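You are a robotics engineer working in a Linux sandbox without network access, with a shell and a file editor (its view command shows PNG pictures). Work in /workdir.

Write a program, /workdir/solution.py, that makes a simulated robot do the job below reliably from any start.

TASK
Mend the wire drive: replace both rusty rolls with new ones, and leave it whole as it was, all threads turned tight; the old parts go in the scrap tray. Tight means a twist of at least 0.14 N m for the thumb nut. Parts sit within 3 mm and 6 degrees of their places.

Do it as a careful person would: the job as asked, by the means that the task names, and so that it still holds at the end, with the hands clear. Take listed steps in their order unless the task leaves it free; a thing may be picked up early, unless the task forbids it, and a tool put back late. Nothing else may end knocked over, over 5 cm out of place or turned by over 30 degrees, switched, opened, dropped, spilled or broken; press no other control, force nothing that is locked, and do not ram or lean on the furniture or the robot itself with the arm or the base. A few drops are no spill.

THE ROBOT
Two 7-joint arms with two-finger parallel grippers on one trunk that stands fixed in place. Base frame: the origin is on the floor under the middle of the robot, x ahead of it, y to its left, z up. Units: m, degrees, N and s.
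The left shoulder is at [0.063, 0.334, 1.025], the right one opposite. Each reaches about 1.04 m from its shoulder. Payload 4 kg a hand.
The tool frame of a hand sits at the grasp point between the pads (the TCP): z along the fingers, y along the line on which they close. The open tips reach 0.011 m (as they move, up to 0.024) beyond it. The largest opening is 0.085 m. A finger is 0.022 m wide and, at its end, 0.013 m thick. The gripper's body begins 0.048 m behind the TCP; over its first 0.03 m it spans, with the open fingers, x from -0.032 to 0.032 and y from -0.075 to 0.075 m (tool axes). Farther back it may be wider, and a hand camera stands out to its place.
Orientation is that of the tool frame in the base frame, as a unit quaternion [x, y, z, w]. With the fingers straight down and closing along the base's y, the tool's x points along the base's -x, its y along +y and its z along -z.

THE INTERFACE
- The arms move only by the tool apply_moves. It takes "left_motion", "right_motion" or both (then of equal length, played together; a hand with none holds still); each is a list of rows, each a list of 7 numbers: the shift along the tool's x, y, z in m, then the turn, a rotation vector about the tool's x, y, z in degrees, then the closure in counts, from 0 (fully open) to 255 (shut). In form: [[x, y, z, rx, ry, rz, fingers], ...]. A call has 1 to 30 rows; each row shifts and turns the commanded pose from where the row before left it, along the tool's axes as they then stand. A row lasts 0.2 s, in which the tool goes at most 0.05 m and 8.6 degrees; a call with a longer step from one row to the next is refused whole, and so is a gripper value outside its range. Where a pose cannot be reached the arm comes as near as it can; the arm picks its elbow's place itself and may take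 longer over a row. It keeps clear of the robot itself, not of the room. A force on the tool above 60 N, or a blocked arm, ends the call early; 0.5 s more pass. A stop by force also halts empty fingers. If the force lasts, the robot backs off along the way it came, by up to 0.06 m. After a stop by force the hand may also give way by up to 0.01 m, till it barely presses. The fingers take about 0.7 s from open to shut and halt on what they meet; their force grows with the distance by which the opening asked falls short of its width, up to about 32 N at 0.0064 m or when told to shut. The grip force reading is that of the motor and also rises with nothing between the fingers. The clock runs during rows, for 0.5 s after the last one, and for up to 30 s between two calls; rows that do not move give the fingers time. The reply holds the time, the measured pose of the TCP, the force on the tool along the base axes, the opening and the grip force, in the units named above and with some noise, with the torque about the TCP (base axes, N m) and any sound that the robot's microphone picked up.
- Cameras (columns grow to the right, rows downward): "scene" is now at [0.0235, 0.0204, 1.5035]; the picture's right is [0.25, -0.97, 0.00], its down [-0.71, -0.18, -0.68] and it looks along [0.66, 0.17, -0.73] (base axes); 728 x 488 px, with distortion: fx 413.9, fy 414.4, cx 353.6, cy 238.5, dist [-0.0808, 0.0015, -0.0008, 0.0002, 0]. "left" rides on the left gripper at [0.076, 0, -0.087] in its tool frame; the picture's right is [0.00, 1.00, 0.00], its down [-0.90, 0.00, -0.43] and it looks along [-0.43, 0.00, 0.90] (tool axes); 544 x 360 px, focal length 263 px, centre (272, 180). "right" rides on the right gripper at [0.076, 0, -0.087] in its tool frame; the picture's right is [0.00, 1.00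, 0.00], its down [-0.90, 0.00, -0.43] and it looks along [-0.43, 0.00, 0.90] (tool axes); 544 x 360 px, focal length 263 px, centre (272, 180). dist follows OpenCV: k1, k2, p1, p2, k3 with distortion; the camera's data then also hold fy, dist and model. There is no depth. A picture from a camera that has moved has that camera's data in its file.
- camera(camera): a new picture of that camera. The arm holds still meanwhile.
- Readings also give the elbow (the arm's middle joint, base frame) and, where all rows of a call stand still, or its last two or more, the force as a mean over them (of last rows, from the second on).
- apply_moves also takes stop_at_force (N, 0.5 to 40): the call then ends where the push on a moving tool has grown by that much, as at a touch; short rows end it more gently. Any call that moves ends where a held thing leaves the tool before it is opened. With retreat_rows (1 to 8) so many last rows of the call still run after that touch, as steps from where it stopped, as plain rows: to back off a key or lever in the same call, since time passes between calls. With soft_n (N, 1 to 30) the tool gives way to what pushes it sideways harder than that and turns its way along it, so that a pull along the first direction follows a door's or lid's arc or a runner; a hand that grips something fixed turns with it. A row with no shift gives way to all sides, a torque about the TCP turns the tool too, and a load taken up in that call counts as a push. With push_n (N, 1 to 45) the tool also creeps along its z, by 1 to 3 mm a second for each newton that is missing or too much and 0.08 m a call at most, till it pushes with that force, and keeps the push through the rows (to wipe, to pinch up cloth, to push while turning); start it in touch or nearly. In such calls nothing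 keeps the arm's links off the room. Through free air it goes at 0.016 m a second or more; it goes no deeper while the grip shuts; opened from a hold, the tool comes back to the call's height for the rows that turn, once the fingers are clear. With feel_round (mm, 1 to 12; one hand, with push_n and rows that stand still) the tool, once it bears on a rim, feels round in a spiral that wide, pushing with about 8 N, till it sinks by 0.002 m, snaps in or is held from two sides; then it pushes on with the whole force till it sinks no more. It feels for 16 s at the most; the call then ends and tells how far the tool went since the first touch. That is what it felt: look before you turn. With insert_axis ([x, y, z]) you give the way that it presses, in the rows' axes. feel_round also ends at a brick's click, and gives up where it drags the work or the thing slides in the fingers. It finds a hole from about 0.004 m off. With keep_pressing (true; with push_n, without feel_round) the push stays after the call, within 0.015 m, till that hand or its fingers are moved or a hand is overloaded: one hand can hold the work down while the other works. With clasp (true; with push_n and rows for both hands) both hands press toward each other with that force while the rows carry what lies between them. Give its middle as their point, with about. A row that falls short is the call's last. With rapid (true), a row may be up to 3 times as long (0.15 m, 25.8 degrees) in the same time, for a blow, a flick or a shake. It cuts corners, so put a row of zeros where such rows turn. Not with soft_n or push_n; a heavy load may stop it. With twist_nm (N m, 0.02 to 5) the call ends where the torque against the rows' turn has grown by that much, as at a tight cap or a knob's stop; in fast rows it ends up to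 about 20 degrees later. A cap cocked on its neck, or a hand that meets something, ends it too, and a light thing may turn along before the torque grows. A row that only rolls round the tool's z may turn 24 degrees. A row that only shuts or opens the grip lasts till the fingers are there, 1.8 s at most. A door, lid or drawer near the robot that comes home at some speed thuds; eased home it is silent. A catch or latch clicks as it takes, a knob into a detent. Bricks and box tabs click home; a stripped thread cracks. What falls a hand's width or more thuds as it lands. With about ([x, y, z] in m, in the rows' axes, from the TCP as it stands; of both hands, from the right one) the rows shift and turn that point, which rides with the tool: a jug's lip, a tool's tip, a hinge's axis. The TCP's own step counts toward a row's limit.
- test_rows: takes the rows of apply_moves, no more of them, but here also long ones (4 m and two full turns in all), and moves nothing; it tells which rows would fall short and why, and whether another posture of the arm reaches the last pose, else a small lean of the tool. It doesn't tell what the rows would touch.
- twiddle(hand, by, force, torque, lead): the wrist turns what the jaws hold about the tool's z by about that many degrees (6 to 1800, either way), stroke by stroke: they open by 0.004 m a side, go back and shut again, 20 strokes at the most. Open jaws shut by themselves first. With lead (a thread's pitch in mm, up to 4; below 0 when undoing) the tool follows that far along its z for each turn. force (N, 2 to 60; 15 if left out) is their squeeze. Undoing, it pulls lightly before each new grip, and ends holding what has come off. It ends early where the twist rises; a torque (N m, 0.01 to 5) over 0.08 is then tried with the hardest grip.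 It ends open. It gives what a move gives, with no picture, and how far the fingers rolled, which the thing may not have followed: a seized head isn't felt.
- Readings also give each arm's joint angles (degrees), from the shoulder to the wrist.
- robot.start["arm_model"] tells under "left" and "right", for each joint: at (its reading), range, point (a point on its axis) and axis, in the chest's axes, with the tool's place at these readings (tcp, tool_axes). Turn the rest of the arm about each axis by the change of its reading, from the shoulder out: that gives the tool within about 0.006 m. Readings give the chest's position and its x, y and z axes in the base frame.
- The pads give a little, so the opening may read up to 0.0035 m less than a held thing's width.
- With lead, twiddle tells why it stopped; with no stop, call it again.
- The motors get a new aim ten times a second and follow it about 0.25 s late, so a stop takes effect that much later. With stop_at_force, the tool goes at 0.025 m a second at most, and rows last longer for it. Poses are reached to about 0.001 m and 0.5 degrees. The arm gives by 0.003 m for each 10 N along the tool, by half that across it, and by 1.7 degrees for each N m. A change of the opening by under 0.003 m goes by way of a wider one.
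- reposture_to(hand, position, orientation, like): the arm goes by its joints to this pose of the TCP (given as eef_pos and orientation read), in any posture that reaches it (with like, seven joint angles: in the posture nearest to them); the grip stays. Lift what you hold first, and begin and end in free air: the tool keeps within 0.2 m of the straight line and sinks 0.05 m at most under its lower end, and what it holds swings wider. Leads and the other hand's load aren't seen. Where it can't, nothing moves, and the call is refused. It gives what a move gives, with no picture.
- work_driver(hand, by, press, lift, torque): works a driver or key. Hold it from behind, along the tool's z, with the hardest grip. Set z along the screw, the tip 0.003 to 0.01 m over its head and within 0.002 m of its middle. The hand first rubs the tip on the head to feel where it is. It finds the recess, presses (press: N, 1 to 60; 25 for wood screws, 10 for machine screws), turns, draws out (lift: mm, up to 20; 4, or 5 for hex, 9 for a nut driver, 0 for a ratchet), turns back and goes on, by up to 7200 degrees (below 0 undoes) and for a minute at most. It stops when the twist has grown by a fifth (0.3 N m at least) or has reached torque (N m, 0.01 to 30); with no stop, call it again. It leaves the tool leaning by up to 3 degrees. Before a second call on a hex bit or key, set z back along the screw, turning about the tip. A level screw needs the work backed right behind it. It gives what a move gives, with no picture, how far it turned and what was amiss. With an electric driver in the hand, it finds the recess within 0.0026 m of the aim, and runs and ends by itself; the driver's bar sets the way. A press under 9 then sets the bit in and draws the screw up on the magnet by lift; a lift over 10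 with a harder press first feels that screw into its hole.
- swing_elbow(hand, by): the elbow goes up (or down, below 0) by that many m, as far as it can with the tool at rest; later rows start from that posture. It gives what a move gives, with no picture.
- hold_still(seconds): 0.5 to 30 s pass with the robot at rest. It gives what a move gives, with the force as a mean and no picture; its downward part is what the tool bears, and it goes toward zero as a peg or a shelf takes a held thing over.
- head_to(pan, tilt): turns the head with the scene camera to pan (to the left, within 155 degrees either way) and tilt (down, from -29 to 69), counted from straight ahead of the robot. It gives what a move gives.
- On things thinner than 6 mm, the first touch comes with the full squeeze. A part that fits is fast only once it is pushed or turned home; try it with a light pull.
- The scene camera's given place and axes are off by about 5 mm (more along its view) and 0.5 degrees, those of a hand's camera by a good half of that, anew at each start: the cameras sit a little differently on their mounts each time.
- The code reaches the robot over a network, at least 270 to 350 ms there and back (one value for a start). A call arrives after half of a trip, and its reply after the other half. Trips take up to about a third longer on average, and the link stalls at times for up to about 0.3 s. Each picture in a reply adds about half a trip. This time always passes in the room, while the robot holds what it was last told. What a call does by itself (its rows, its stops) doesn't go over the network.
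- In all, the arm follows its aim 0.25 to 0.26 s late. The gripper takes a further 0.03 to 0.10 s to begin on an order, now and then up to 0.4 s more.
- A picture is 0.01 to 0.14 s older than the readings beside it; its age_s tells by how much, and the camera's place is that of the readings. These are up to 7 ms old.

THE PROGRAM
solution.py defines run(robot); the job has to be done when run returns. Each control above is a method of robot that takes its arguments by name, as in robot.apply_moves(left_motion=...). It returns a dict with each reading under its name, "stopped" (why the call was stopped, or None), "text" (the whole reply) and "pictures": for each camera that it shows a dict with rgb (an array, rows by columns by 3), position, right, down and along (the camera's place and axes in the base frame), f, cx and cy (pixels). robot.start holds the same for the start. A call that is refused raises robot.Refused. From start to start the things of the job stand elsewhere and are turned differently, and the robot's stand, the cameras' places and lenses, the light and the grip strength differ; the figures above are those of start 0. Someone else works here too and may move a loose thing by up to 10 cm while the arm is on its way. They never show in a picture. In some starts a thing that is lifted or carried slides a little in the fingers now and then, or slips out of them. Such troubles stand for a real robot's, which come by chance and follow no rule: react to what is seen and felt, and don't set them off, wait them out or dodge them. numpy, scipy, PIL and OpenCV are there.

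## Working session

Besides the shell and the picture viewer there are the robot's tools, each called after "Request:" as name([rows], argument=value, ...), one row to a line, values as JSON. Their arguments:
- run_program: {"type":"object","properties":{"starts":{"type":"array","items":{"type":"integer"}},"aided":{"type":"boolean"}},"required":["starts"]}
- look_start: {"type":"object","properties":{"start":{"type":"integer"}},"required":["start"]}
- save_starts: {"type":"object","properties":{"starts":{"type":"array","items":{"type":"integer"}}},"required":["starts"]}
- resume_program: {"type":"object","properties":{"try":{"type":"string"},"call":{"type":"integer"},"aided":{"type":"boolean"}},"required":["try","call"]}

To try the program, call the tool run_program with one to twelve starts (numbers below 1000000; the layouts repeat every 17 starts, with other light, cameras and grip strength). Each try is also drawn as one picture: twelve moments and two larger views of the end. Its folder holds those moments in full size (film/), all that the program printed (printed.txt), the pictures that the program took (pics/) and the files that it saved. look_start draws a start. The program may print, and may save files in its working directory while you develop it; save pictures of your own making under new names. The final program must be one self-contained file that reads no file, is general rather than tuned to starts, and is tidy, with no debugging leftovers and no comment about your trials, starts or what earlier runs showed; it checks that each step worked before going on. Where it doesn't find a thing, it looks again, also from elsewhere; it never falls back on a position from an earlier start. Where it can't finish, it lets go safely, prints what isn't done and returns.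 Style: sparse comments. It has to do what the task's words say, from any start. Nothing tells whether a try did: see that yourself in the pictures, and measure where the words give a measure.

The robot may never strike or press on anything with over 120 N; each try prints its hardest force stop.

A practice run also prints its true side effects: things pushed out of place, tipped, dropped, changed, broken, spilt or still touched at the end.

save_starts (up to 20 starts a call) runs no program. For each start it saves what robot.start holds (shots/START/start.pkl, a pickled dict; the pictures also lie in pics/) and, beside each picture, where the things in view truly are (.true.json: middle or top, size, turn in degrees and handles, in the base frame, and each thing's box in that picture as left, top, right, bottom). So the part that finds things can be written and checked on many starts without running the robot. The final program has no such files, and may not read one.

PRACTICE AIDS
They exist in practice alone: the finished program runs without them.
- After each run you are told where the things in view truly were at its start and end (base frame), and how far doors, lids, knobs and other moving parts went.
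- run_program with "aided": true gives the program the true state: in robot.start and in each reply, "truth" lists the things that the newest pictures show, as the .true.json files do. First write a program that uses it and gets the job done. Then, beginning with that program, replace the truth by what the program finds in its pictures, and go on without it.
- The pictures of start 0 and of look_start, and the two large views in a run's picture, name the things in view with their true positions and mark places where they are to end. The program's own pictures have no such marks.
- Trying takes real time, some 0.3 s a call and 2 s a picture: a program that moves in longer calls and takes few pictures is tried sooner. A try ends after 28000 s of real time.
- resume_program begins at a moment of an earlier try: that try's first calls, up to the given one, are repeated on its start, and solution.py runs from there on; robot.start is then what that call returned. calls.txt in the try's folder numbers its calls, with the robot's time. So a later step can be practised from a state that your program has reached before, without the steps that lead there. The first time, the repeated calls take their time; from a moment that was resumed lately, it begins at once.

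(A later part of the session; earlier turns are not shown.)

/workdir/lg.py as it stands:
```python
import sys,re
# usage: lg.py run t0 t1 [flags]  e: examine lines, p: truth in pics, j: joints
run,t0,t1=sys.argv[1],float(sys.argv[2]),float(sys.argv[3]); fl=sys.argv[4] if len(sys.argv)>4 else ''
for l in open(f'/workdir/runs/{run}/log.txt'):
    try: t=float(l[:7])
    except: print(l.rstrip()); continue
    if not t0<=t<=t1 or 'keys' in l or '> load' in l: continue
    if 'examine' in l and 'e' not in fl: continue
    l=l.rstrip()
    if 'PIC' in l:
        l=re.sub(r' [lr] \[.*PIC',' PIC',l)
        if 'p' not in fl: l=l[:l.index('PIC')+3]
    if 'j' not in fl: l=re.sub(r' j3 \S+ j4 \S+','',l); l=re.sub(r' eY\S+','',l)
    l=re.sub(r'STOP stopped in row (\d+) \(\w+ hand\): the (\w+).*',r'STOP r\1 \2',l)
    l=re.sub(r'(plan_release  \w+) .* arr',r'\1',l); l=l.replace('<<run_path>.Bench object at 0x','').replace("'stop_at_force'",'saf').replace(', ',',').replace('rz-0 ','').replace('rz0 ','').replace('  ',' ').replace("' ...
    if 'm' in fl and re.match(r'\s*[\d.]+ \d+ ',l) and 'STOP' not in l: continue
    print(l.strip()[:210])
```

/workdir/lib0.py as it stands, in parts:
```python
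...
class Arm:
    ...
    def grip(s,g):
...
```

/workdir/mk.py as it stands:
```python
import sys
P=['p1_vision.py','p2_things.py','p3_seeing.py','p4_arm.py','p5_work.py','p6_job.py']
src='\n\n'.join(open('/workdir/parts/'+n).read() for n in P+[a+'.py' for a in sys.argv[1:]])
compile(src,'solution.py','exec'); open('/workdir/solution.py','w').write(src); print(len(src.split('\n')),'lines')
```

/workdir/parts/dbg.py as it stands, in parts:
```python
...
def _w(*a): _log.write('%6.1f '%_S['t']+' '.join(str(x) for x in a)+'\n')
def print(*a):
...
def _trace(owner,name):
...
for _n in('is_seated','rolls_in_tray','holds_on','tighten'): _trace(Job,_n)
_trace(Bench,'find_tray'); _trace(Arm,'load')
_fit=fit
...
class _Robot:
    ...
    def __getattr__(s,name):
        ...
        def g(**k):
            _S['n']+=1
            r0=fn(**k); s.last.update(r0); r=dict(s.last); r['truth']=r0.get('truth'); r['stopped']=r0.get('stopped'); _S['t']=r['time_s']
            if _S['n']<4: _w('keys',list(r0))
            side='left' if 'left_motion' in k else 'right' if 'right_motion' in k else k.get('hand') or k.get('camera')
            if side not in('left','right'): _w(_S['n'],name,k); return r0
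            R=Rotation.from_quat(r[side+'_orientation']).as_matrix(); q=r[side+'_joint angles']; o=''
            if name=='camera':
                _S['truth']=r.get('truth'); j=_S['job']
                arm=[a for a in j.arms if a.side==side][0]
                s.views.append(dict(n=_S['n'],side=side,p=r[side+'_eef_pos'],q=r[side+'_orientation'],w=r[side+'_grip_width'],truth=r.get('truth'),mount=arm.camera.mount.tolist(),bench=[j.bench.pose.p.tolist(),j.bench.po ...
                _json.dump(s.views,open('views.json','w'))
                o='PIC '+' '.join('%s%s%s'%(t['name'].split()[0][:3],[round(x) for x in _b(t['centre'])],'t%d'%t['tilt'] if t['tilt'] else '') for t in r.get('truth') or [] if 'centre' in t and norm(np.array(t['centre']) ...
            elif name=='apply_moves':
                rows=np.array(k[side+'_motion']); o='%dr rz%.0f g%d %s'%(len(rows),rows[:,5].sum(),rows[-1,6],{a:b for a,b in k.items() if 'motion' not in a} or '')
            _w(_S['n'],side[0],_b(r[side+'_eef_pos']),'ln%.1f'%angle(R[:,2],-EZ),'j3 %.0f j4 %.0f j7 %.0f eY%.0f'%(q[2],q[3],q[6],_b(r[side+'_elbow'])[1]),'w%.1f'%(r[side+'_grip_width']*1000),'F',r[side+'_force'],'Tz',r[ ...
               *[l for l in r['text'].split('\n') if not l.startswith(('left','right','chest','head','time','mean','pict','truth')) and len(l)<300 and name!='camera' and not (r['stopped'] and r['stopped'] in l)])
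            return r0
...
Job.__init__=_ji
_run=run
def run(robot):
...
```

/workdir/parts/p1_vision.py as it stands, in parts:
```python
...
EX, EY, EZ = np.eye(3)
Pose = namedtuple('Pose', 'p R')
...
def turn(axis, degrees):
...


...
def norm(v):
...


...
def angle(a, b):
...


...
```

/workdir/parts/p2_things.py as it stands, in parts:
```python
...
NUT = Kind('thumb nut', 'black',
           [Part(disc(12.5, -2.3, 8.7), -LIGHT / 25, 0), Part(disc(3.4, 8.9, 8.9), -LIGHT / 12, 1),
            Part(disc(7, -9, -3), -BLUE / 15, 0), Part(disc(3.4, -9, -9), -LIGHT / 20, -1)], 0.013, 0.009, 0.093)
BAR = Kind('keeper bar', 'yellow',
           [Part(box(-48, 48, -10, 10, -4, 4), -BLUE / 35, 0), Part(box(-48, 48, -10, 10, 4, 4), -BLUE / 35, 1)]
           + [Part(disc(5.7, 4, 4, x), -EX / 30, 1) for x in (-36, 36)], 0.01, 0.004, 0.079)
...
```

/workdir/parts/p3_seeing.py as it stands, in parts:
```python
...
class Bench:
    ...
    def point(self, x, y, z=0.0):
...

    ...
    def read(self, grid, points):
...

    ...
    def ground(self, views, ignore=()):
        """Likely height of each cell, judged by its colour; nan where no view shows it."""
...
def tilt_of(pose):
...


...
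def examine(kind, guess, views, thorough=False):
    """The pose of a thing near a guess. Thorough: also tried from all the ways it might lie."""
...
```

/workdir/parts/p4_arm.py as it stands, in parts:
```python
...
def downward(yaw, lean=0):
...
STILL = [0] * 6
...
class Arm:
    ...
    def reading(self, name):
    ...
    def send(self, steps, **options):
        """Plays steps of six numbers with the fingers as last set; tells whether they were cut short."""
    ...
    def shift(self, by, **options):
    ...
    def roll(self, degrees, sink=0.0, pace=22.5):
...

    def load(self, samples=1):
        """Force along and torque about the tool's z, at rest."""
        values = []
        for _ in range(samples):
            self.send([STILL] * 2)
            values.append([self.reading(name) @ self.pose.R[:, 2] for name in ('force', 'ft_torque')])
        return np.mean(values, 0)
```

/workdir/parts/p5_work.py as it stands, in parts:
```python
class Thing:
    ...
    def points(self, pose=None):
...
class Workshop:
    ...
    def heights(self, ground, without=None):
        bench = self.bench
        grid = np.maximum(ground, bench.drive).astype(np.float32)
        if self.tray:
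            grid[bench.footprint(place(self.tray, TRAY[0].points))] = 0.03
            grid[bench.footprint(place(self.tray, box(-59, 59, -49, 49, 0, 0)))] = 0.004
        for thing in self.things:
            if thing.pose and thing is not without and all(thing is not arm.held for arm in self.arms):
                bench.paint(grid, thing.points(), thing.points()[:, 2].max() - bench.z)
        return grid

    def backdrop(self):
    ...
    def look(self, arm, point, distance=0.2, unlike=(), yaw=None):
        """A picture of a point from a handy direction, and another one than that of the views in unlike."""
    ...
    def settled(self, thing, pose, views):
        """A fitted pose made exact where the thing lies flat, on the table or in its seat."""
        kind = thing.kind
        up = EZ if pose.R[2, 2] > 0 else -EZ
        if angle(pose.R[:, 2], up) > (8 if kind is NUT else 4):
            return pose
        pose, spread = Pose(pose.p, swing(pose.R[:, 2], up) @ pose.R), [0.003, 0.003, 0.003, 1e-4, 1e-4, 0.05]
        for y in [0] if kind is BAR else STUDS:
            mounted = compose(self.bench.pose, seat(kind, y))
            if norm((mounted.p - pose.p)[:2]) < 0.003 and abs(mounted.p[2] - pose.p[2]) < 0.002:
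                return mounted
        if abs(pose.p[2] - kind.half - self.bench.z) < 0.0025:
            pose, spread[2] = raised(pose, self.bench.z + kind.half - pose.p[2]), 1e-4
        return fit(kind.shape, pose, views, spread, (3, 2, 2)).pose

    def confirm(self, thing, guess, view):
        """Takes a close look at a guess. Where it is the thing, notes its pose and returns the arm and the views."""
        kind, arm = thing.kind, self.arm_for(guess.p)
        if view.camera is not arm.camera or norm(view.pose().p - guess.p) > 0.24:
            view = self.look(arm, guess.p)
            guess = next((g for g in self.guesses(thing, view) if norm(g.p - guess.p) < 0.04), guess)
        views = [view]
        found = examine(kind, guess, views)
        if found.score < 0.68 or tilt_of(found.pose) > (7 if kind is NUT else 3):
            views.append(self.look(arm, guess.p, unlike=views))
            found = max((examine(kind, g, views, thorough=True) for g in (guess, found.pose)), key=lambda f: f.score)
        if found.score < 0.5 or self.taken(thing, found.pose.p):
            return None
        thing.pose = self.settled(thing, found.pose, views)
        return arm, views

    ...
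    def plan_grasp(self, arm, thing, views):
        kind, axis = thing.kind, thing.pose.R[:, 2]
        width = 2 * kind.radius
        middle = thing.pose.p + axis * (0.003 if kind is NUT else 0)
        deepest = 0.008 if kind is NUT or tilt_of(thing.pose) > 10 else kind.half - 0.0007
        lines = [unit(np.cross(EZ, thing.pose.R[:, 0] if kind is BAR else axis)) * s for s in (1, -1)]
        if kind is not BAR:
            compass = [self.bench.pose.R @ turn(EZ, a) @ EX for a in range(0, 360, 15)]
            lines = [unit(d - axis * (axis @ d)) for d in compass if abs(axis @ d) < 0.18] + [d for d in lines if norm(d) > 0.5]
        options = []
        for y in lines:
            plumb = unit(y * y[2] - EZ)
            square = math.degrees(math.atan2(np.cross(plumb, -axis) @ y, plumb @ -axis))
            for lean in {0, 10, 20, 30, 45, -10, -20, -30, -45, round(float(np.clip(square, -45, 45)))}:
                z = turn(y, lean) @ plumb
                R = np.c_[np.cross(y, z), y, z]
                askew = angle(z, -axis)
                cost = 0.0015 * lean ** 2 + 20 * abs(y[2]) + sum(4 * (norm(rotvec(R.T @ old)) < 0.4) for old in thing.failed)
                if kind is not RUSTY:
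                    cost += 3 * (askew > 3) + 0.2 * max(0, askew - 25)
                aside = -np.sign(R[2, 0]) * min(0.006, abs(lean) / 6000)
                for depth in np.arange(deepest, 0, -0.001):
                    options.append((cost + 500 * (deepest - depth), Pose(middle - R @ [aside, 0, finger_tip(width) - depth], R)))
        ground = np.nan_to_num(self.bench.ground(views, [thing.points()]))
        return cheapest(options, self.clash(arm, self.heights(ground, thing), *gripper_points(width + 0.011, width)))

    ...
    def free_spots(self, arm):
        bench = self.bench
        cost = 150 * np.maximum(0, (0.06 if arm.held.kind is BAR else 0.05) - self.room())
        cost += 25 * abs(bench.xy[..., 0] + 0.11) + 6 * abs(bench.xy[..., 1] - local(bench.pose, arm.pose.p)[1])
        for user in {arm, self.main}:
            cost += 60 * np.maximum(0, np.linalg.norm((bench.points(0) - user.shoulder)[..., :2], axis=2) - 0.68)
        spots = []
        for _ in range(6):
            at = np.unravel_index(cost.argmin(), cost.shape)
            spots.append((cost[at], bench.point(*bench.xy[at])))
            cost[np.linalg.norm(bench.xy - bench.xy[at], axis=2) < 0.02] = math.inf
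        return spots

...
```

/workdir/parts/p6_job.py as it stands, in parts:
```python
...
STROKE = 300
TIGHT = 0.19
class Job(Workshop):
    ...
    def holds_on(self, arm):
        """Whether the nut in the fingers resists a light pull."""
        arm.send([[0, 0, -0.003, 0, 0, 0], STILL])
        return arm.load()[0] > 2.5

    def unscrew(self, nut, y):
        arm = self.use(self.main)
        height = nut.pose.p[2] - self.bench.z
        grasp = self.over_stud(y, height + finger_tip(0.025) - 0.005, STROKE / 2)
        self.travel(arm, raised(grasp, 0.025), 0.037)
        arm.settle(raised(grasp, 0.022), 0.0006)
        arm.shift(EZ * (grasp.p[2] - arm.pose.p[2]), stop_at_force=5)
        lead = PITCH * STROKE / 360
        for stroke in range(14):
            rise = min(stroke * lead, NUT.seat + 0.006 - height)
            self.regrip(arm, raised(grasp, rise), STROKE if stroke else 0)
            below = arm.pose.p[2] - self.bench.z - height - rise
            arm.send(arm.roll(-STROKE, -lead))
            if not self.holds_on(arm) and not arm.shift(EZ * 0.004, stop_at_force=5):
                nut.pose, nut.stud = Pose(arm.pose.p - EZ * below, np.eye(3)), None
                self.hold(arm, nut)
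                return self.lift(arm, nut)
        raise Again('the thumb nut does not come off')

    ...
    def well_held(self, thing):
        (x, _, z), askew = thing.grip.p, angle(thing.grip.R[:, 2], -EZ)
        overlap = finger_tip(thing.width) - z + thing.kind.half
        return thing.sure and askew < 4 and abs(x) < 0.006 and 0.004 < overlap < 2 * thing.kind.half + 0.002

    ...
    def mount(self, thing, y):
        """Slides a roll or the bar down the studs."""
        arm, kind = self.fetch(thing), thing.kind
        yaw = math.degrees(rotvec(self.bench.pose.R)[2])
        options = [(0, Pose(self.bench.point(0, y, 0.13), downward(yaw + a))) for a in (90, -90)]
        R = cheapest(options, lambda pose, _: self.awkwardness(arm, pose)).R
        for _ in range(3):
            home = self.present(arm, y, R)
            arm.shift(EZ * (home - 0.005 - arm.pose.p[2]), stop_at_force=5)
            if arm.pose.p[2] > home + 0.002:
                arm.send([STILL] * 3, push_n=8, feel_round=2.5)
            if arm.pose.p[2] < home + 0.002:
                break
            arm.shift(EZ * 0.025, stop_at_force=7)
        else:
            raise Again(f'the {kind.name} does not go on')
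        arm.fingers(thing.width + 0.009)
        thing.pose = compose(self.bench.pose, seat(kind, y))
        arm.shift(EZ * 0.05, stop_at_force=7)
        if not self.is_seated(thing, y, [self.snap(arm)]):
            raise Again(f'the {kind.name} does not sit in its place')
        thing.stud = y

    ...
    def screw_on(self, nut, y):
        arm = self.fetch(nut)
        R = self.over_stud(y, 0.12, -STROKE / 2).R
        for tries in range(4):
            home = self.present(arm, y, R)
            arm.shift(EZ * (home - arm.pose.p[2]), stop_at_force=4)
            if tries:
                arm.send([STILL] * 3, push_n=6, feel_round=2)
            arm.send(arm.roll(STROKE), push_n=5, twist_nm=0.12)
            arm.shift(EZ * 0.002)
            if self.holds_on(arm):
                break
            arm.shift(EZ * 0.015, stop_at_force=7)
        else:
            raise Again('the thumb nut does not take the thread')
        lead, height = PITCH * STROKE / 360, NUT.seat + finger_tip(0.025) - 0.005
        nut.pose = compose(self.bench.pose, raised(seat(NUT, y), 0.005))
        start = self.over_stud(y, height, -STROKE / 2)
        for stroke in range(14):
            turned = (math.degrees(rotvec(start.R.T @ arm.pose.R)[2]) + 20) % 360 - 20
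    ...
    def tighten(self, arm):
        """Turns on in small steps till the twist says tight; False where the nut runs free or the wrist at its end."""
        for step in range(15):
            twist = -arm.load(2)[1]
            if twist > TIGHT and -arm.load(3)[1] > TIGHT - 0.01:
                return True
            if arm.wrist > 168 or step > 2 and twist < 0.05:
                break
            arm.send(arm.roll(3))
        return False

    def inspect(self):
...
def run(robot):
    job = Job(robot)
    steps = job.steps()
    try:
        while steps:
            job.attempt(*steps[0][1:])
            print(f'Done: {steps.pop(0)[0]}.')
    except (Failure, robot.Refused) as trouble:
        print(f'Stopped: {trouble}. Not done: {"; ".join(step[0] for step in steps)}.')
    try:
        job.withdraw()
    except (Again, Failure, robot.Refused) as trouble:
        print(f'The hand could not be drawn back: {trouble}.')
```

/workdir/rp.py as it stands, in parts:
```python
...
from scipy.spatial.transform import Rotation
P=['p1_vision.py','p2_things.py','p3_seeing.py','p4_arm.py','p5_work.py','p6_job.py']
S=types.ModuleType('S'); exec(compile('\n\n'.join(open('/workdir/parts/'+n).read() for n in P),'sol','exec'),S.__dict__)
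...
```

```bash
cd /workdir && cat > ed.py <<'E'
def ed(p,*pairs):
    p='/workdir/parts/'+p; s=open(p).read()
    for a,b in zip(pairs[::2],pairs[1::2]):
        assert s.count(a)==1,(s.count(a),a)
        s=s.replace(a,b)
    open(p,'w').write(s)
E
python3 - <<'E'
from ed import ed
ed('p6_job.py',
'''        arm.send([[0, 0, -0.003, 0, 0, 0], STILL])
        return arm.load()[0] > 2.5
''','''        start = arm.pose.p[2]
        for _ in range(6):
            arm.send([[0, 0, -0.0027, 0, 0, 0]] + [STILL] * 3)
            if arm.pose.p[2] - start > 0.004:
                return False
            if arm.reading('force')[2] < -4:
                break
        return True
''',
'''            if not self.holds_on(arm) and not arm.shift(EZ * 0.004, stop_at_force=5):
''','''            if not self.holds_on(arm):
''',
'''            arm.send(arm.roll(STROKE), push_n=5, twist_nm=0.12)
            arm.shift(EZ * 0.002)
            if self.holds_on(arm):
''','''            arm.send(arm.roll(240, pace=8), push_n=5, twist_nm=0.12, about=[float(nut.grip.p[0]), 0, 0])
            if self.holds_on(arm):
''',
'''        for step in range(15):
            twist = -arm.load(2)[1]
            if twist > TIGHT and -arm.load(3)[1] > TIGHT - 0.01:
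                return True
            if arm.wrist > 168 or step > 2 and twist < 0.05:
                break
            arm.send(arm.roll(3))
        return False
''','''        twists = []
        while len(twists) < 20 and arm.wrist < 168:
            arm.send(arm.roll(3))
            twists.append(arm.twist(2))
            if twists[-1] > TIGHT and arm.twist(3) > TIGHT - 0.01:
                return True
            if len(twists) > 2 and twists[-1] < 0.05:
                return False
        # A weak grip slides round the nut below that mark; the twist that it keeps up then has to do.
        return len(twists) == 20 and np.mean(sorted(twists)[-10:]) > TIGHT - 0.03
''',
'''        return thing.sure and askew < 4 and abs(x) < 0.006 and''','''        return thing.sure and askew < 4 and abs(x) < (0.004 if thing.kind is NUT else 0.007) and''',
'''        options = [(0, Pose(self.bench.point(0, y, 0.13), downward(yaw + a))) for a in (90, -90)]
''','''        turned_round = lambda R: kind is BAR and R @ thing.grip.R[:, 0] @ self.bench.pose.R[:, 1] < 0
        options = [(3 * turned_round(R), Pose(self.bench.point(0, y, 0.13), R)) for R in (downward(yaw + 90), downward(yaw - 90))]
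''',
'''    except (Failure, robot.Refused) as trouble:
''','''    except Exception as trouble:
''',
'''    except (Again, Failure, robot.Refused) as trouble:
''','''    except Exception as trouble:
''')
ed('p4_arm.py',
'''    def load(self, samples=1):
        """Force along and torque about the tool's z, at rest."""
        values = []
        for _ in range(samples):
            self.send([STILL] * 2)
            values.append([self.reading(name) @ self.pose.R[:, 2] for name in ('force', 'ft_torque')])
        return np.mean(values, 0)
''','''    def twist(self, samples):
        """The torque that the hand keeps up about the tool's z, at rest."""
        values = []
        for _ in range(samples):
            self.send([STILL] * 2)
            values.append(-self.reading('ft_torque') @ self.pose.R[:, 2])
        return np.mean(values)
''')
ed('p5_work.py',
'''        if angle(pose.R[:, 2], up) > (8 if kind is NUT else 4):
            return pose
''','''        if kind is BAR and thing.pose and pose.R[:, 0] @ thing.pose.R[:, 0] < 0:
            pose = Pose(pose.p, pose.R @ turn(EZ, 180))
        if angle(pose.R[:, 2], up) > (9 if kind in (NUT, BAR) else 4) or kind is BAR and abs(pose.R[2, 0]) > 0.05:
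            return pose
''',
'''        views = [view]
        found = examine(kind, guess, views)
        if found.score < 0.68 or tilt_of(found.pose) > (7 if kind is NUT else 3):
            views.append(self.look(arm, guess.p, unlike=views))
            found = max(''','''        views = [view, self.look(arm, guess.p, unlike=[view])]
        found = examine(kind, guess, views)
        if found.score < 0.68 or tilt_of(found.pose) > 7:
            found = max(''',
'''self.bench.ground(views, [thing.points()]))''','''self.bench.ground(views, [other.points() for other in self.things if other.pose]))''',
'''        for user in {arm, self.main}:
''','''        for thing in self.things:
            if thing.pose and thing is not arm.held:
                cost += 40 * np.maximum(0, 0.09 - np.linalg.norm((bench.points(0) - thing.pose.p)[..., :2], axis=2))
        for user in {arm, self.main}:
''')
ed('dbg.py',"_trace(Arm,'load')","_trace(Arm,'twist')",
"            if _S['n']<4: _w('keys',list(r0))\n","",
"_run=run","""_att=Job.attempt
def _a(self,*a):
    try: return _att(self,*a)
    except Failure: raise
    except Exception: _w(_tb.format_exc()); _bi.print(_tb.format_exc()[-700:]); raise
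Job.attempt=_a
_run=run""")
E
grep -n "kind in (NUT" parts/*.py | head; python3 -c "
from rp import S
print(S.NEW in (S.NUT,S.BAR), S.BAR in (S.NUT,S.BAR))"; python3 mk.py dbg
```

```text
parts/p5_work.py:226:        if angle(pose.R[:, 2], up) > (9 if kind in (NUT, BAR) else 4) or kind is BAR and abs(pose.R[2, 0]) > 0.05:
False True
1606 lines
```

Request:
run_program(starts=[1,3,4,5,8,9,10,11,12,15,16,2], aided=true)

```text
start 1: the program ran to its end; ended at 1015 s after 440 calls; force stops 0; side effects: none; picture: runs/013_start1/film.png
truly, at the start (base frame, m): new roll middle [0.719, -0.066, 0.746], turned -51.0 degrees; new roll middle [0.646, 0.157, 0.746], turned 108.0 degrees; keeper bar middle [0.704, 0.22, 0.819], turned -90.0 degrees; thumb nut middle [0.704, 0.256, 0.833], turned -90.0 degrees; thumb nut middle [0.704, 0.184, 0.833], turned -90.0 degrees; rusty roll middle [0.704, 0.256, 0.809], turned -90.0 degrees; rusty roll middle [0.704, 0.184, 0.809], turned -90.0 degrees; scrap top [0.655, 0.433, 0.744], turned -89.0 degrees; scrap tray middle [0.655, 0.433, 0.755], turned -89.0 degrees; roll board middle [0.701, 0.005, 0.75], turned -90.0 degrees
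truly, at the end (base frame, m): new roll middle [0.704, 0.184, 0.809], turned -170.0 degrees; new roll middle [0.704, 0.255, 0.809], turned 3.0 degrees; keeper bar middle [0.704, 0.22, 0.819], turned -90.0 degrees; thumb nut middle [0.704, 0.256, 0.833], turned -171.0 degrees; thumb nut middle [0.704, 0.184, 0.833], turned -122.0 degrees; rusty roll middle [0.656, 0.458, 0.75], turned -75.0 degrees; rusty roll middle [0.659, 0.407, 0.75], turned 59.0 degrees; scrap top [0.655, 0.433, 0.744], turned -89.0 degrees; scrap tray middle [0.655, 0.433, 0.755], turned -89.0 degrees; roll board middle [0.701, 0.005, 0.75], turned -90.0 degrees; long mitred tube middle [0.651, -0.55, 0.75], turned -180.0 degrees
end 1015 s

start 3: the program ran to its end; ended at 953 s after 430 calls; force stops 0; side effects: none; picture: runs/013_start3/film.png
truly, at the start (base frame, m): new roll middle [0.689, -0.046, 0.758], turned -39.0 degrees; new roll middle [0.634, 0.194, 0.746], turned -13.0 degrees; keeper bar middle [0.704, 0.17, 0.819], turned -90.0 degrees; thumb nut middle [0.704, 0.206, 0.833], turned -90.0 degrees; thumb nut middle [0.704, 0.134, 0.833], turned -90.0 degrees; rusty roll middle [0.704, 0.206, 0.809], turned -90.0 degrees; rusty roll middle [0.704, 0.134, 0.809], turned -90.0 degrees; scrap top [0.714, 0.432, 0.744], turned -52.0 degrees; scrap tray middle [0.714, 0.432, 0.755], turned -52.0 degrees
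truly, at the end (base frame, m): new roll middle [0.703, 0.206, 0.809], turned -71.0 degrees; new roll middle [0.705, 0.134, 0.809], turned -103.0 degrees; keeper bar middle [0.703, 0.17, 0.819], turned -90.0 degrees; thumb nut middle [0.704, 0.206, 0.833], turned -170.0 degrees; thumb nut middle [0.704, 0.134, 0.833], turned -101.0 degrees; rusty roll middle [0.729, 0.412, 0.75], turned -60.0 degrees; rusty roll middle [0.7, 0.452, 0.75], turned 90.0 degrees; scrap top [0.714, 0.432, 0.744], turned -52.0 degrees; roll board middle [0.752, -0.002, 0.75], turned -73.0 degrees; scrap tray middle [0.714, 0.432, 0.755], turned -52.0 degrees; long mitred tube middle [0.651, -0.6, 0.75], turned -180.0 degrees
end 952 s

start 4: the program ran to its end; ended at 1018 s after 431 calls; force stops 0; side effects: none; picture: runs/013_start4/film.png
truly, at the start (base frame, m): new roll middle [0.76, -0.201, 0.746], turned 166.0 degrees; new roll middle [0.562, -0.149, 0.746], turned 30.0 degrees; keeper bar middle [0.704, 0.12, 0.819], turned -90.0 degrees; thumb nut middle [0.704, 0.156, 0.833], turned -90.0 degrees; thumb nut middle [0.704, 0.084, 0.833], turned -90.0 degrees; rusty roll middle [0.704, 0.156, 0.809], turned -90.0 degrees; rusty roll middle [0.704, 0.084, 0.809], turned -90.0 degrees; scrap top [0.693, 0.338, 0.744], turned -85.0 degrees; roll board middle [0.701, -0.095, 0.75], turned -90.0 degrees
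truly, at the end (base frame, m): new roll middle [0.704, 0.085, 0.809], turned 16.0 degrees; new roll middle [0.704, 0.156, 0.809], turned 31.0 degrees; keeper bar middle [0.704, 0.121, 0.819], turned -91.0 degrees; thumb nut middle [0.704, 0.156, 0.833], turned 83.0 degrees; thumb nut middle [0.704, 0.084, 0.833], turned 169.0 degrees; rusty roll middle [0.696, 0.312, 0.75], turned -90.0 degrees; rusty roll middle [0.692, 0.363, 0.75], turned 75.0 degrees; scrap top [0.693, 0.338, 0.744], turned -85.0 degrees; scrap tray middle [0.693, 0.338, 0.755], turned -85.0 degrees; roll board middle [0.701, -0.095, 0.75], turned -90.0 degrees
607 Trying again: the keeper bar is no longer where it was.
end 1018 s

start 5: the program ran to its end; ended at 1007 s after 448 calls; force stops 0; side effects: none; picture: runs/013_start5/film.png
truly, at the start (base frame, m): new roll middle [0.732, 0.195, 0.748], turned -160.0 degrees; new roll middle [0.6, 0.323, 0.746], turned 141.0 degrees; keeper bar middle [0.704, 0.32, 0.819], turned -90.0 degrees; thumb nut middle [0.704, 0.356, 0.833], turned -90.0 degrees; thumb nut middle [0.704, 0.284, 0.833], turned -90.0 degrees; rusty roll middle [0.704, 0.356, 0.809], turned -90.0 degrees; rusty roll middle [0.704, 0.284, 0.809], turned -90.0 degrees; scrap top [0.715, 0.554, 0.744], turned -95.0 degrees; scrap tray middle [0.715, 0.554, 0.755], turned -95.0 degrees
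truly, at the end (base frame, m): new roll middle [0.703, 0.356, 0.809], turned 154.0 degrees; new roll middle [0.703, 0.284, 0.809], turned 49.0 degrees; keeper bar middle [0.705, 0.32, 0.819], turned -90.0 degrees; thumb nut middle [0.704, 0.356, 0.833], turned 45.0 degrees; thumb nut middle [0.704, 0.284, 0.833], turned -158.0 degrees; rusty roll middle [0.718, 0.58, 0.75], turned -30.0 degrees; rusty roll middle [0.714, 0.529, 0.75], turned 75.0 degrees; scrap top [0.715, 0.554, 0.744], turned -95.0 degrees; roll board middle [0.701, 0.105, 0.75], turned -90.0 degrees; scrap tray middle [0.715, 0.554, 0.755], turned -95.0 degrees; long mitred tube middle [0.651, -0.45, 0.75], turned -180.0 degrees; short mitred tube middle [0.651, -0.51, 0.75], turned -180.0 degrees
11 Trying again: the drive is not where it seemed to be.
end 1006 s

start 8: the program ran to its end; ended at 1006 s after 446 calls; force stops 0; side effects: none; picture: runs/013_start8/film.png
truly, at the start (base frame, m): new roll middle [0.673, -0.133, 0.758], turned -174.0 degrees; new roll middle [0.603, 0.06, 0.746], turned 39.0 degrees; keeper bar middle [0.704, 0.12, 0.819], turned -90.0 degrees; thumb nut middle [0.704, 0.156, 0.833], turned -90.0 degrees; thumb nut middle [0.704, 0.084, 0.833], turned -90.0 degrees; rusty roll middle [0.704, 0.156, 0.809], turned -90.0 degrees; rusty roll middle [0.704, 0.084, 0.809], turned -90.0 degrees; scrap top [0.619, 0.268, 0.744], turned -105.0 degrees; scrap tray middle [0.619, 0.268, 0.755], turned -105.0 degrees; roll board middle [0.658, -0.11, 0.75], turned -89.0 degrees
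truly, at the end (base frame, m): new roll middle [0.704, 0.084, 0.809], turned -40.0 degrees; new roll middle [0.705, 0.156, 0.809], turned -82.0 degrees; keeper bar middle [0.704, 0.119, 0.819], turned -90.0 degrees; thumb nut middle [0.704, 0.156, 0.833], turned -180.0 degrees; thumb nut middle [0.704, 0.084, 0.833], turned 118.0 degrees; rusty roll middle [0.626, 0.294, 0.75], turned 90.0 degrees; rusty roll middle [0.61, 0.245, 0.75], turned -105.0 degrees; scrap top [0.619, 0.268, 0.744], turned -105.0 degrees; scrap tray middle [0.619, 0.268, 0.755], turned -105.0 degrees; roll board middle [0.658, -0.11, 0.75], turned -89.0 degrees
482 Trying again: the fingers did not close on the new roll.
end 1005 s

start 9: the program ran to its end; ended at 906 s after 408 calls; force stops 0; side effects: none; picture: runs/013_start9/film.png
truly, at the start (base frame, m): new roll middle [0.391, -0.626, 0.758], turned 177.0 degrees; new roll middle [0.596, -0.345, 0.746], turned -46.0 degrees; keeper bar middle [0.654, -0.483, 0.819], turned -135.0 degrees; thumb nut middle [0.679, -0.458, 0.833], turned -135.0 degrees; thumb nut middle [0.628, -0.509, 0.833], turned -135.0 degrees; rusty roll middle [0.679, -0.458, 0.809], turned -135.0 degrees; rusty roll middle [0.628, -0.509, 0.809], turned -135.0 degrees; scrap top [0.779, -0.297, 0.744], turned -156.0 degrees; roll board middle [0.465, -0.655, 0.75], turned -127.0 degrees
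truly, at the end (base frame, m): new roll middle [0.628, -0.509, 0.809], turned -139.0 degrees; new roll middle [0.679, -0.459, 0.809], turned 59.0 degrees; keeper bar middle [0.653, -0.484, 0.819], turned -135.0 degrees; thumb nut middle [0.679, -0.458, 0.833], turned 95.0 degrees; thumb nut middle [0.628, -0.509, 0.833], turned -145.0 degrees; rusty roll middle [0.756, -0.308, 0.75], turned -135.0 degrees; rusty roll middle [0.802, -0.287, 0.75], turned -60.0 degrees; scrap top [0.779, -0.297, 0.744], turned -156.0 degrees; roll board middle [0.465, -0.655, 0.75], turned -127.0 degrees; scrap tray middle [0.779, -0.297, 0.755], turned -156.0 degrees
end 905 s

start 10: the program ran to its end; ended at 904 s after 408 calls; force stops 0; side effects: none; picture: runs/013_start10/film.png
truly, at the start (base frame, m): new roll middle [0.398, -0.48, 0.746], turned 64.0 degrees; new roll middle [0.292, -0.709, 0.746], turned -35.0 degrees; keeper bar middle [0.548, -0.519, 0.819], turned -135.0 degrees; thumb nut middle [0.573, -0.493, 0.833], turned -135.0 degrees; thumb nut middle [0.522, -0.544, 0.833], turned -135.0 degrees; rusty roll middle [0.573, -0.493, 0.809], turned -135.0 degrees; rusty roll middle [0.522, -0.544, 0.809], turned -135.0 degrees; scrap top [0.769, -0.386, 0.744], turned -168.0 degrees; roll board middle [0.393, -0.669, 0.75], turned -135.0 degrees
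truly, at the end (base frame, m): new roll middle [0.573, -0.493, 0.809], turned -179.0 degrees; new roll middle [0.522, -0.544, 0.809], turned 116.0 degrees; keeper bar middle [0.548, -0.518, 0.819], turned -135.0 degrees; thumb nut middle [0.573, -0.493, 0.833], turned 171.0 degrees; thumb nut middle [0.522, -0.544, 0.833], turned -125.0 degrees; rusty roll middle [0.746, -0.391, 0.75], turned -165.0 degrees; rusty roll middle [0.795, -0.38, 0.75], turned -172.0 degrees; scrap top [0.769, -0.386, 0.744], turned -168.0 degrees; roll board middle [0.393, -0.669, 0.75], turned -135.0 degrees; scrap tray middle [0.769, -0.386, 0.755], turned -168.0 degrees
end 903 s

start 11: the program ran to its end; ended at 1003 s after 424 calls; force stops 0; side effects: none; picture: runs/013_start11/film.png
truly, at the start (base frame, m): new roll middle [0.642, 0.029, 0.746], turned 147.0 degrees; new roll middle [0.632, -0.056, 0.746], turned 158.0 degrees; keeper bar middle [0.704, 0.07, 0.819], turned -90.0 degrees; thumb nut middle [0.704, 0.106, 0.833], turned -90.0 degrees; thumb nut middle [0.704, 0.034, 0.833], turned -90.0 degrees; rusty roll middle [0.704, 0.106, 0.809], turned -90.0 degrees; rusty roll middle [0.704, 0.034, 0.809], turned -90.0 degrees; scrap top [0.733, 0.303, 0.744], turned -89.0 degrees
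truly, at the end (base frame, m): new roll middle [0.704, 0.035, 0.809], turned 130.0 degrees; new roll middle [0.704, 0.106, 0.809], turned 172.0 degrees; keeper bar middle [0.704, 0.069, 0.819], turned -90.0 degrees; thumb nut middle [0.704, 0.106, 0.833], turned 166.0 degrees; thumb nut middle [0.704, 0.034, 0.833], turned -98.0 degrees; rusty roll middle [0.733, 0.329, 0.75], turned 105.0 degrees; rusty roll middle [0.733, 0.277, 0.75], turned 60.0 degrees; scrap top [0.733, 0.303, 0.744], turned -89.0 degrees; roll board middle [0.701, -0.145, 0.75], turned -90.0 degrees; scrap tray middle [0.733, 0.303, 0.755], turned -89.0 degrees
end 1003 s

start 12: the program ran to its end; ended at 985 s after 425 calls; force stops 0; side effects: none; picture: runs/013_start12/film.png
truly, at the start (base frame, m): new roll middle [0.594, -0.041, 0.752], turned 44.0 degrees; new roll middle [0.572, 0.144, 0.746], turned 107.0 degrees; keeper bar middle [0.704, 0.12, 0.819], turned -90.0 degrees; thumb nut middle [0.704, 0.156, 0.833], turned -90.0 degrees; thumb nut middle [0.704, 0.084, 0.833], turned -90.0 degrees; rusty roll middle [0.704, 0.156, 0.809], turned -90.0 degrees; rusty roll middle [0.704, 0.084, 0.809], turned -90.0 degrees; scrap top [0.747, 0.351, 0.744], turned -69.0 degrees; roll board middle [0.613, -0.111, 0.75], turned -119.0 degrees; scrap tray middle [0.747, 0.351, 0.755], turned -69.0 degrees
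truly, at the end (base frame, m): new roll middle [0.704, 0.083, 0.809], turned -104.0 degrees; new roll middle [0.705, 0.156, 0.809], turned 62.0 degrees; keeper bar middle [0.704, 0.119, 0.819], turned -90.0 degrees; thumb nut middle [0.704, 0.156, 0.833], turned 180.0 degrees; thumb nut middle [0.704, 0.084, 0.833], turned -178.0 degrees; rusty roll middle [0.74, 0.373, 0.75], turned 120.0 degrees; rusty roll middle [0.759, 0.327, 0.75], turned 105.0 degrees; scrap top [0.747, 0.351, 0.744], turned -69.0 degrees; roll board middle [0.613, -0.111, 0.75], turned -119.0 degrees; scrap tray middle [0.747, 0.351, 0.755], turned -69.0 degrees
13 Trying again: the drive is not where it seemed to be.
end 984 s

start 15: the program ran to its end; ended at 1126 s after 503 calls; force stops 0; side effects: none; picture: runs/013_start15/film.png
truly, at the start (base frame, m): new roll middle [0.619, 0.134, 0.746], turned 164.0 degrees; new roll middle [0.728, -0.17, 0.746], turned -57.0 degrees; keeper bar middle [0.704, 0.12, 0.819], turned -90.0 degrees; thumb nut middle [0.704, 0.156, 0.833], turned -90.0 degrees; thumb nut middle [0.704, 0.084, 0.833], turned -90.0 degrees; rusty roll middle [0.704, 0.156, 0.809], turned -90.0 degrees; rusty roll middle [0.704, 0.084, 0.809], turned -90.0 degrees; scrap top [0.753, 0.353, 0.744], turned -115.0 degrees; scrap tray middle [0.753, 0.353, 0.755], turned -115.0 degrees; roll board middle [0.701, -0.095, 0.75], turned -90.0 degrees
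truly, at the end (base frame, m): new roll middle [0.704, 0.083, 0.809], turned 74.0 degrees; new roll middle [0.704, 0.155, 0.809], turned 165.0 degrees; keeper bar middle [0.703, 0.119, 0.819], turned -90.0 degrees; thumb nut middle [0.704, 0.156, 0.833], turned 167.0 degrees; thumb nut middle [0.704, 0.084, 0.833], turned -96.0 degrees; rusty roll middle [0.763, 0.38, 0.75], turned -90.0 degrees; rusty roll middle [0.743, 0.332, 0.75], turned -149.0 degrees; scrap top [0.753, 0.353, 0.744], turned -115.0 degrees; roll board middle [0.701, -0.095, 0.75], turned -90.0 degrees; scrap tray middle [0.753, 0.353, 0.755], turned -115.0 degrees
442 Trying again: the rusty roll slipped out.
569 Trying again: the fingers did not close on the new roll.
end 1125 s

start 16: the program ran to its end; ended at 959 s after 429 calls; force stops 0; side effects: none; picture: runs/013_start16/film.png
truly, at the start (base frame, m): new roll middle [0.744, -0.267, 0.75], turned -39.0 degrees; new roll middle [0.567, -0.498, 0.758], turned -57.0 degrees; keeper bar middle [0.653, -0.342, 0.819], turned -135.0 degrees; thumb nut middle [0.679, -0.317, 0.833], turned -135.0 degrees; thumb nut middle [0.628, -0.368, 0.833], turned -135.0 degrees; rusty roll middle [0.679, -0.317, 0.809], turned -135.0 degrees; rusty roll middle [0.628, -0.368, 0.809], turned -135.0 degrees; scrap top [0.779, -0.123, 0.744], turned -165.0 degrees; roll board middle [0.51, -0.455, 0.75], turned -149.0 degrees
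truly, at the end (base frame, m): new roll middle [0.627, -0.368, 0.809], turned -37.0 degrees; new roll middle [0.679, -0.317, 0.809], turned -28.0 degrees; keeper bar middle [0.654, -0.342, 0.819], turned -135.0 degrees; thumb nut middle [0.679, -0.317, 0.833], turned -131.0 degrees; thumb nut middle [0.628, -0.368, 0.833], turned 146.0 degrees; rusty roll middle [0.755, -0.129, 0.75], turned -135.0 degrees; rusty roll middle [0.805, -0.117, 0.75], turned 180.0 degrees; scrap top [0.779, -0.123, 0.744], turned -165.0 degrees; roll board middle [0.51, -0.455, 0.75], turned -149.0 degrees; scrap tray middle [0.779, -0.123, 0.755], turned -165.0 degrees
end 959 s

start 2: the program ran to its end; ended at 1000 s after 443 calls; force stops 0; side effects: none; picture: runs/013_start2/film.png
truly, at the start (base frame, m): new roll middle [0.538, -0.125, 0.746], turned 42.0 degrees; new roll middle [0.602, 0.095, 0.746], turned -124.0 degrees; keeper bar middle [0.704, 0.12, 0.819], turned -90.0 degrees; thumb nut middle [0.704, 0.156, 0.833], turned -90.0 degrees; thumb nut middle [0.704, 0.084, 0.833], turned -90.0 degrees; rusty roll middle [0.704, 0.156, 0.809], turned -90.0 degrees; rusty roll middle [0.704, 0.084, 0.809], turned -90.0 degrees; scrap top [0.605, 0.293, 0.744], turned -111.0 degrees; scrap tray middle [0.605, 0.293, 0.755], turned -111.0 degrees; roll board middle [0.701, -0.095, 0.75], turned -90.0 degrees
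truly, at the end (base frame, m): new roll middle [0.704, 0.156, 0.809], turned -47.0 degrees; new roll middle [0.704, 0.083, 0.809], turned 131.0 degrees; keeper bar middle [0.704, 0.119, 0.819], turned -90.0 degrees; thumb nut middle [0.704, 0.156, 0.833], turned -174.0 degrees; thumb nut middle [0.704, 0.084, 0.833], turned 174.0 degrees; rusty roll middle [0.596, 0.27, 0.75], turned -105.0 degrees; rusty roll middle [0.614, 0.315, 0.75], turned 60.0 degrees; scrap top [0.605, 0.293, 0.744], turned -111.0 degrees; scrap tray middle [0.605, 0.293, 0.755], turned -111.0 degrees; roll board middle [0.701, -0.095, 0.75], turned -90.0 degrees
996 Stopped: a thumb nut is not in its place. Not done: check the work.
end 1000 s
```

```bash
cd /workdir; python3 lg.py 013_start2 975 1010 mep | cut -c1-190; echo; python3 lg.py 013_start4 585 625 mep | cut -c1-190| grep -v "examine.*s0.[0-2]"; echo; python3 lg.py 013_start5 0 20 ep| cut -c1-190; python3 lg.py 013_start12 0 20 ep| cut -c1-190
```

```text
979.9  > find_tray [v433] -> <[-98.6,172.8,0.1] tilt0>
979.9  > examine rusty roll <[-108.0,150.0,6.0] tilt0> [v433] -> Fit(<[-107.5,150.0,11.4] tilt4> s0.78 v1.00)
979.9  > examine rusty roll <[-90.0,196.0,6.0] tilt0> [v433] -> Fit(<[-90.0,195.1,10.4] tilt4> s0.74 v1.00)
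979.9  > examine rusty roll <[-90.0,195.0,10.9] tilt1> [v433] -> Fit(<[-89.5,195.0,10.6] tilt3> s0.75 v1.00)
979.9  > examine rusty roll <[-89.1,195.2,13.2] tilt11> [v433] -> Fit(<[-89.9,195.1,10.4] tilt4> s0.74 v1.00)
979.9  > rolls_in_tray v433 -> [<[-107.5,150.0,11.4] tilt4> <[-89.5,195.0,10.6] tilt3>]
984.7  > fit is_seated <[-0.0,36.0,93.0] tilt0> Fit(<[0.1,36.3,92.0] tilt2> s0.77 v0.71) [0.7038 0.1562 0.832 ] mount
984.7  > is_seated thumb nut 0.036 [v435] -> True
984.7  > fit is_seated <[-0.0,-36.0,93.0] tilt0> Fit(<[0.5,-34.5,103.6] tilt7> s0.41 v0.71) [0.7041 0.0854 0.8437] mount
987.9  > fit is_seated <[-0.0,-36.0,93.0] tilt0> Fit(<[-0.0,-36.0,93.4] tilt7> s0.56 v0.70) [0.7035 0.0839 0.8334] mount
992.5  > fit is_seated <[-0.0,-36.0,93.0] tilt0> Fit(<[0.2,-35.6,92.2] tilt6> s0.54 v0.70) [0.7038 0.0844 0.8322] mount
996.2  > is_seated thumb nut -0.036 [v435] -> False
996.2 PRINT Stopped: a thumb nut is not in its place. Not done: check the work.

587.6 257 l [-0.7,-36.3,86.7] ln0.1 j7 67 w38.7 F [-0.4,-3.2,1.2] Tz 0.01 2r g255 {saf: 5} STOP r2 force
591.6  > fit is_seated <[0.0,-36.0,69.0] tilt0> Fit(<[-0.0,-35.8,70.7] tilt0> s0.81 v1.00) [0.7046 0.085 0.81 ] mount
591.6  > is_seated new roll -0.036 [v260] -> True
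591.6 PRINT Done: fit the right new roll.
596.0  > examine keeper bar <[-112.0,128.0,4.0] tilt0> [v262] -> Fit(<[-112.6,128.0,5.6] tilt3> s0.99 v1.00)
596.0  > examine keeper bar <[-138.0,172.0,4.0] tilt0> [v262] -> Fit(<[-137.8,170.7,5.5] tilt1> s0.35 v1.00)
596.0  > examine keeper bar <[-88.0,84.0,4.0] tilt0> [v262] -> Fit(<[-87.2,84.5,7.7] tilt0> s0.36 v0.96)
596.0  > examine keeper bar <[-112.9,128.2,4.1] tilt0> [v262] -> Fit(<[-112.8,127.9,5.5] tilt3> s0.99 v1.00)
596.0  > guesses keeper bar v262 -> [<[-112.8,127.9,5.5] tilt3> <[-112.6,128.0,5.6] tilt3> <[-87.2,84.5,7.7] tilt0> <[-137.8,170.7,5.5] tilt1>]
601.6  > examine keeper bar <[-112.8,127.9,5.5] tilt3> [v262 v264] -> Fit(<[-112.8,127.7,4.6] tilt3> s0.84 v1.00)
601.6  > settled keeper bar <[-112.8,127.7,4.6] tilt3> [v262 v264] -> <[-112.8,127.9,4.1] tilt0>
601.6  > confirm keeper bar <[-112.8,127.9,5.5] tilt3> v262 -> [left [v262 v264]]
601.6  > plan_grasp left keeper bar [v262 v264] -> <[-112.8,127.9,25.2] tilt180>
607.4 PRINT Trying again: the keeper bar is no longer where it was.
614.0  > examine keeper bar <[-118.0,208.0,4.0] tilt0> [v269] -> Fit(<[-118.5,209.1,5.6] tilt4> s0.91 v0.96)
614.0  > examine keeper bar <[-142.0,252.0,4.0] tilt0> [v269] -> Fit(<[-135.3,248.4,4.4] tilt5> s0.44 v0.82)
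614.0  > examine keeper bar <[-98.0,162.0,4.0] tilt0> [v269] -> Fit(<[-98.0,161.1,6.9] tilt5> s0.33 v1.00)
614.0  > guesses keeper bar v269 -> [<[-118.5,209.1,5.6] tilt4> <[-135.3,248.4,4.4] tilt5> <[-98.0,161.1,6.9] tilt5>]
619.1  > examine keeper bar <[-118.5,209.1,5.6] tilt4> [v269 v271] -> Fit(<[-118.8,209.4,4.8] tilt1> s0.89 v0.98)
619.1  > settled keeper bar <[-118.8,209.4,4.8] tilt1> [v269 v271] -> <[-118.8,209.5,4.2] tilt0>
619.1  > confirm keeper bar <[-118.5,209.1,5.6] tilt4> v269 -> [left [v269 v271]]
619.1  > plan_grasp left keeper bar [v269 v271] -> <[-118.8,209.5,25.2] tilt180>
624.0  > examine keeper bar <[-118.8,209.5,4.2] tilt0> [v273] -> Fit(<[-119.2,209.3,5.0] tilt1> s0.92 v1.00)
624.0  > examine keeper bar <[-118.8,209.5,4.2] tilt0> [v269 v271 v273] -> Fit(<[-118.9,209.3,4.5] tilt0> s0.81 v0.99)
624.0  > settled keeper bar <[-118.9,209.3,4.5] tilt0> [v269 v271 v273] -> <[-118.9,209.2,4.2] tilt0>

0.0  > find_drive v0 -> <[694.7,313.7,741.9] tilt0>
0.0 PRINT Done: find the drive.
5.5 1 r [-304.7,-646.2,328.5] ln0.3 j7 48 w85.2 F [0.1,0.3,-0.6] Tz -0.03 19r rz135 g0
11.2 2 l [-54.2,1.1,258.5] ln11.9 j7 -18 w85.5 F [0.3,-0.4,0.4] Tz 0.04 23r rz160 g1
11.2 3 PIC kee[9,6,77] thu[10,42,91] thu[9,-30,91] rus[10,42,67] rus[9,-30,67]
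11.2  > find_drive v3 -> None
11.2  > find_drive v3 -> <[0.0,0.0,0.0] tilt0>
11.2 PRINT Trying again: the drive is not where it seemed to be.
14.5 4 l [-45.6,3.0,260.6] ln10.0 j7 0 w85.5 F [0.0,-0.3,0.4] Tz 0.0 5r rz20 g1
14.5 5 PIC kee[9,6,77] thu[10,42,91] thu[9,-30,91] rus[10,42,67] rus[9,-30,67]
14.5  > find_drive v5 -> <[7.6,5.9,-3.9] tilt0>
19.2 6 l [-35.5,-24.1,166.2] ln24.0 j7 -67 w85.5 F [-0.5,0.1,0.2] Tz -0.02 13r rz-80 g1
19.2 7 PIC new[30,-125,10]t7 new[-102,3,8] kee[2,0,81] thu[2,36,95] thu[2,-36,95] rus[2,36,71] rus[2,-36,71]
0.0  > find_drive v0 -> <[691.8,115.4,739.5] tilt0>
0.0 PRINT Done: find the drive.
6.5 1 r [-348.5,-615.7,329.6] ln0.2 j7 31 w85.0 F [0.7,0.5,0.7] Tz -0.04 25r rz180 g0
12.7 2 l [-52.7,14.1,258.7] ln11.9 j7 -12 w85.2 F [-0.1,-0.3,0.0] Tz 0.01 25r rz180 g1
12.7 3 PIC kee[12,5,80] thu[12,41,94] thu[12,-31,94] rus[12,41,70] rus[12,-31,70]
12.7  > find_drive v3 -> None
12.7  > find_drive v3 -> <[0.0,0.0,0.0] tilt0>
12.7 PRINT Trying again: the drive is not where it seemed to be.
15.9 4 l [-43.6,11.7,259.4] ln10.3 j7 6 w85.2 F [0.2,-0.6,0.1] Tz -0.03 5r rz20 g1
15.9 5 PIC kee[12,5,80] thu[12,41,94] thu[12,-31,94] rus[12,41,70] rus[12,-31,70]
15.9  > find_drive v5 -> <[13.9,3.2,3.6] tilt0>
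```

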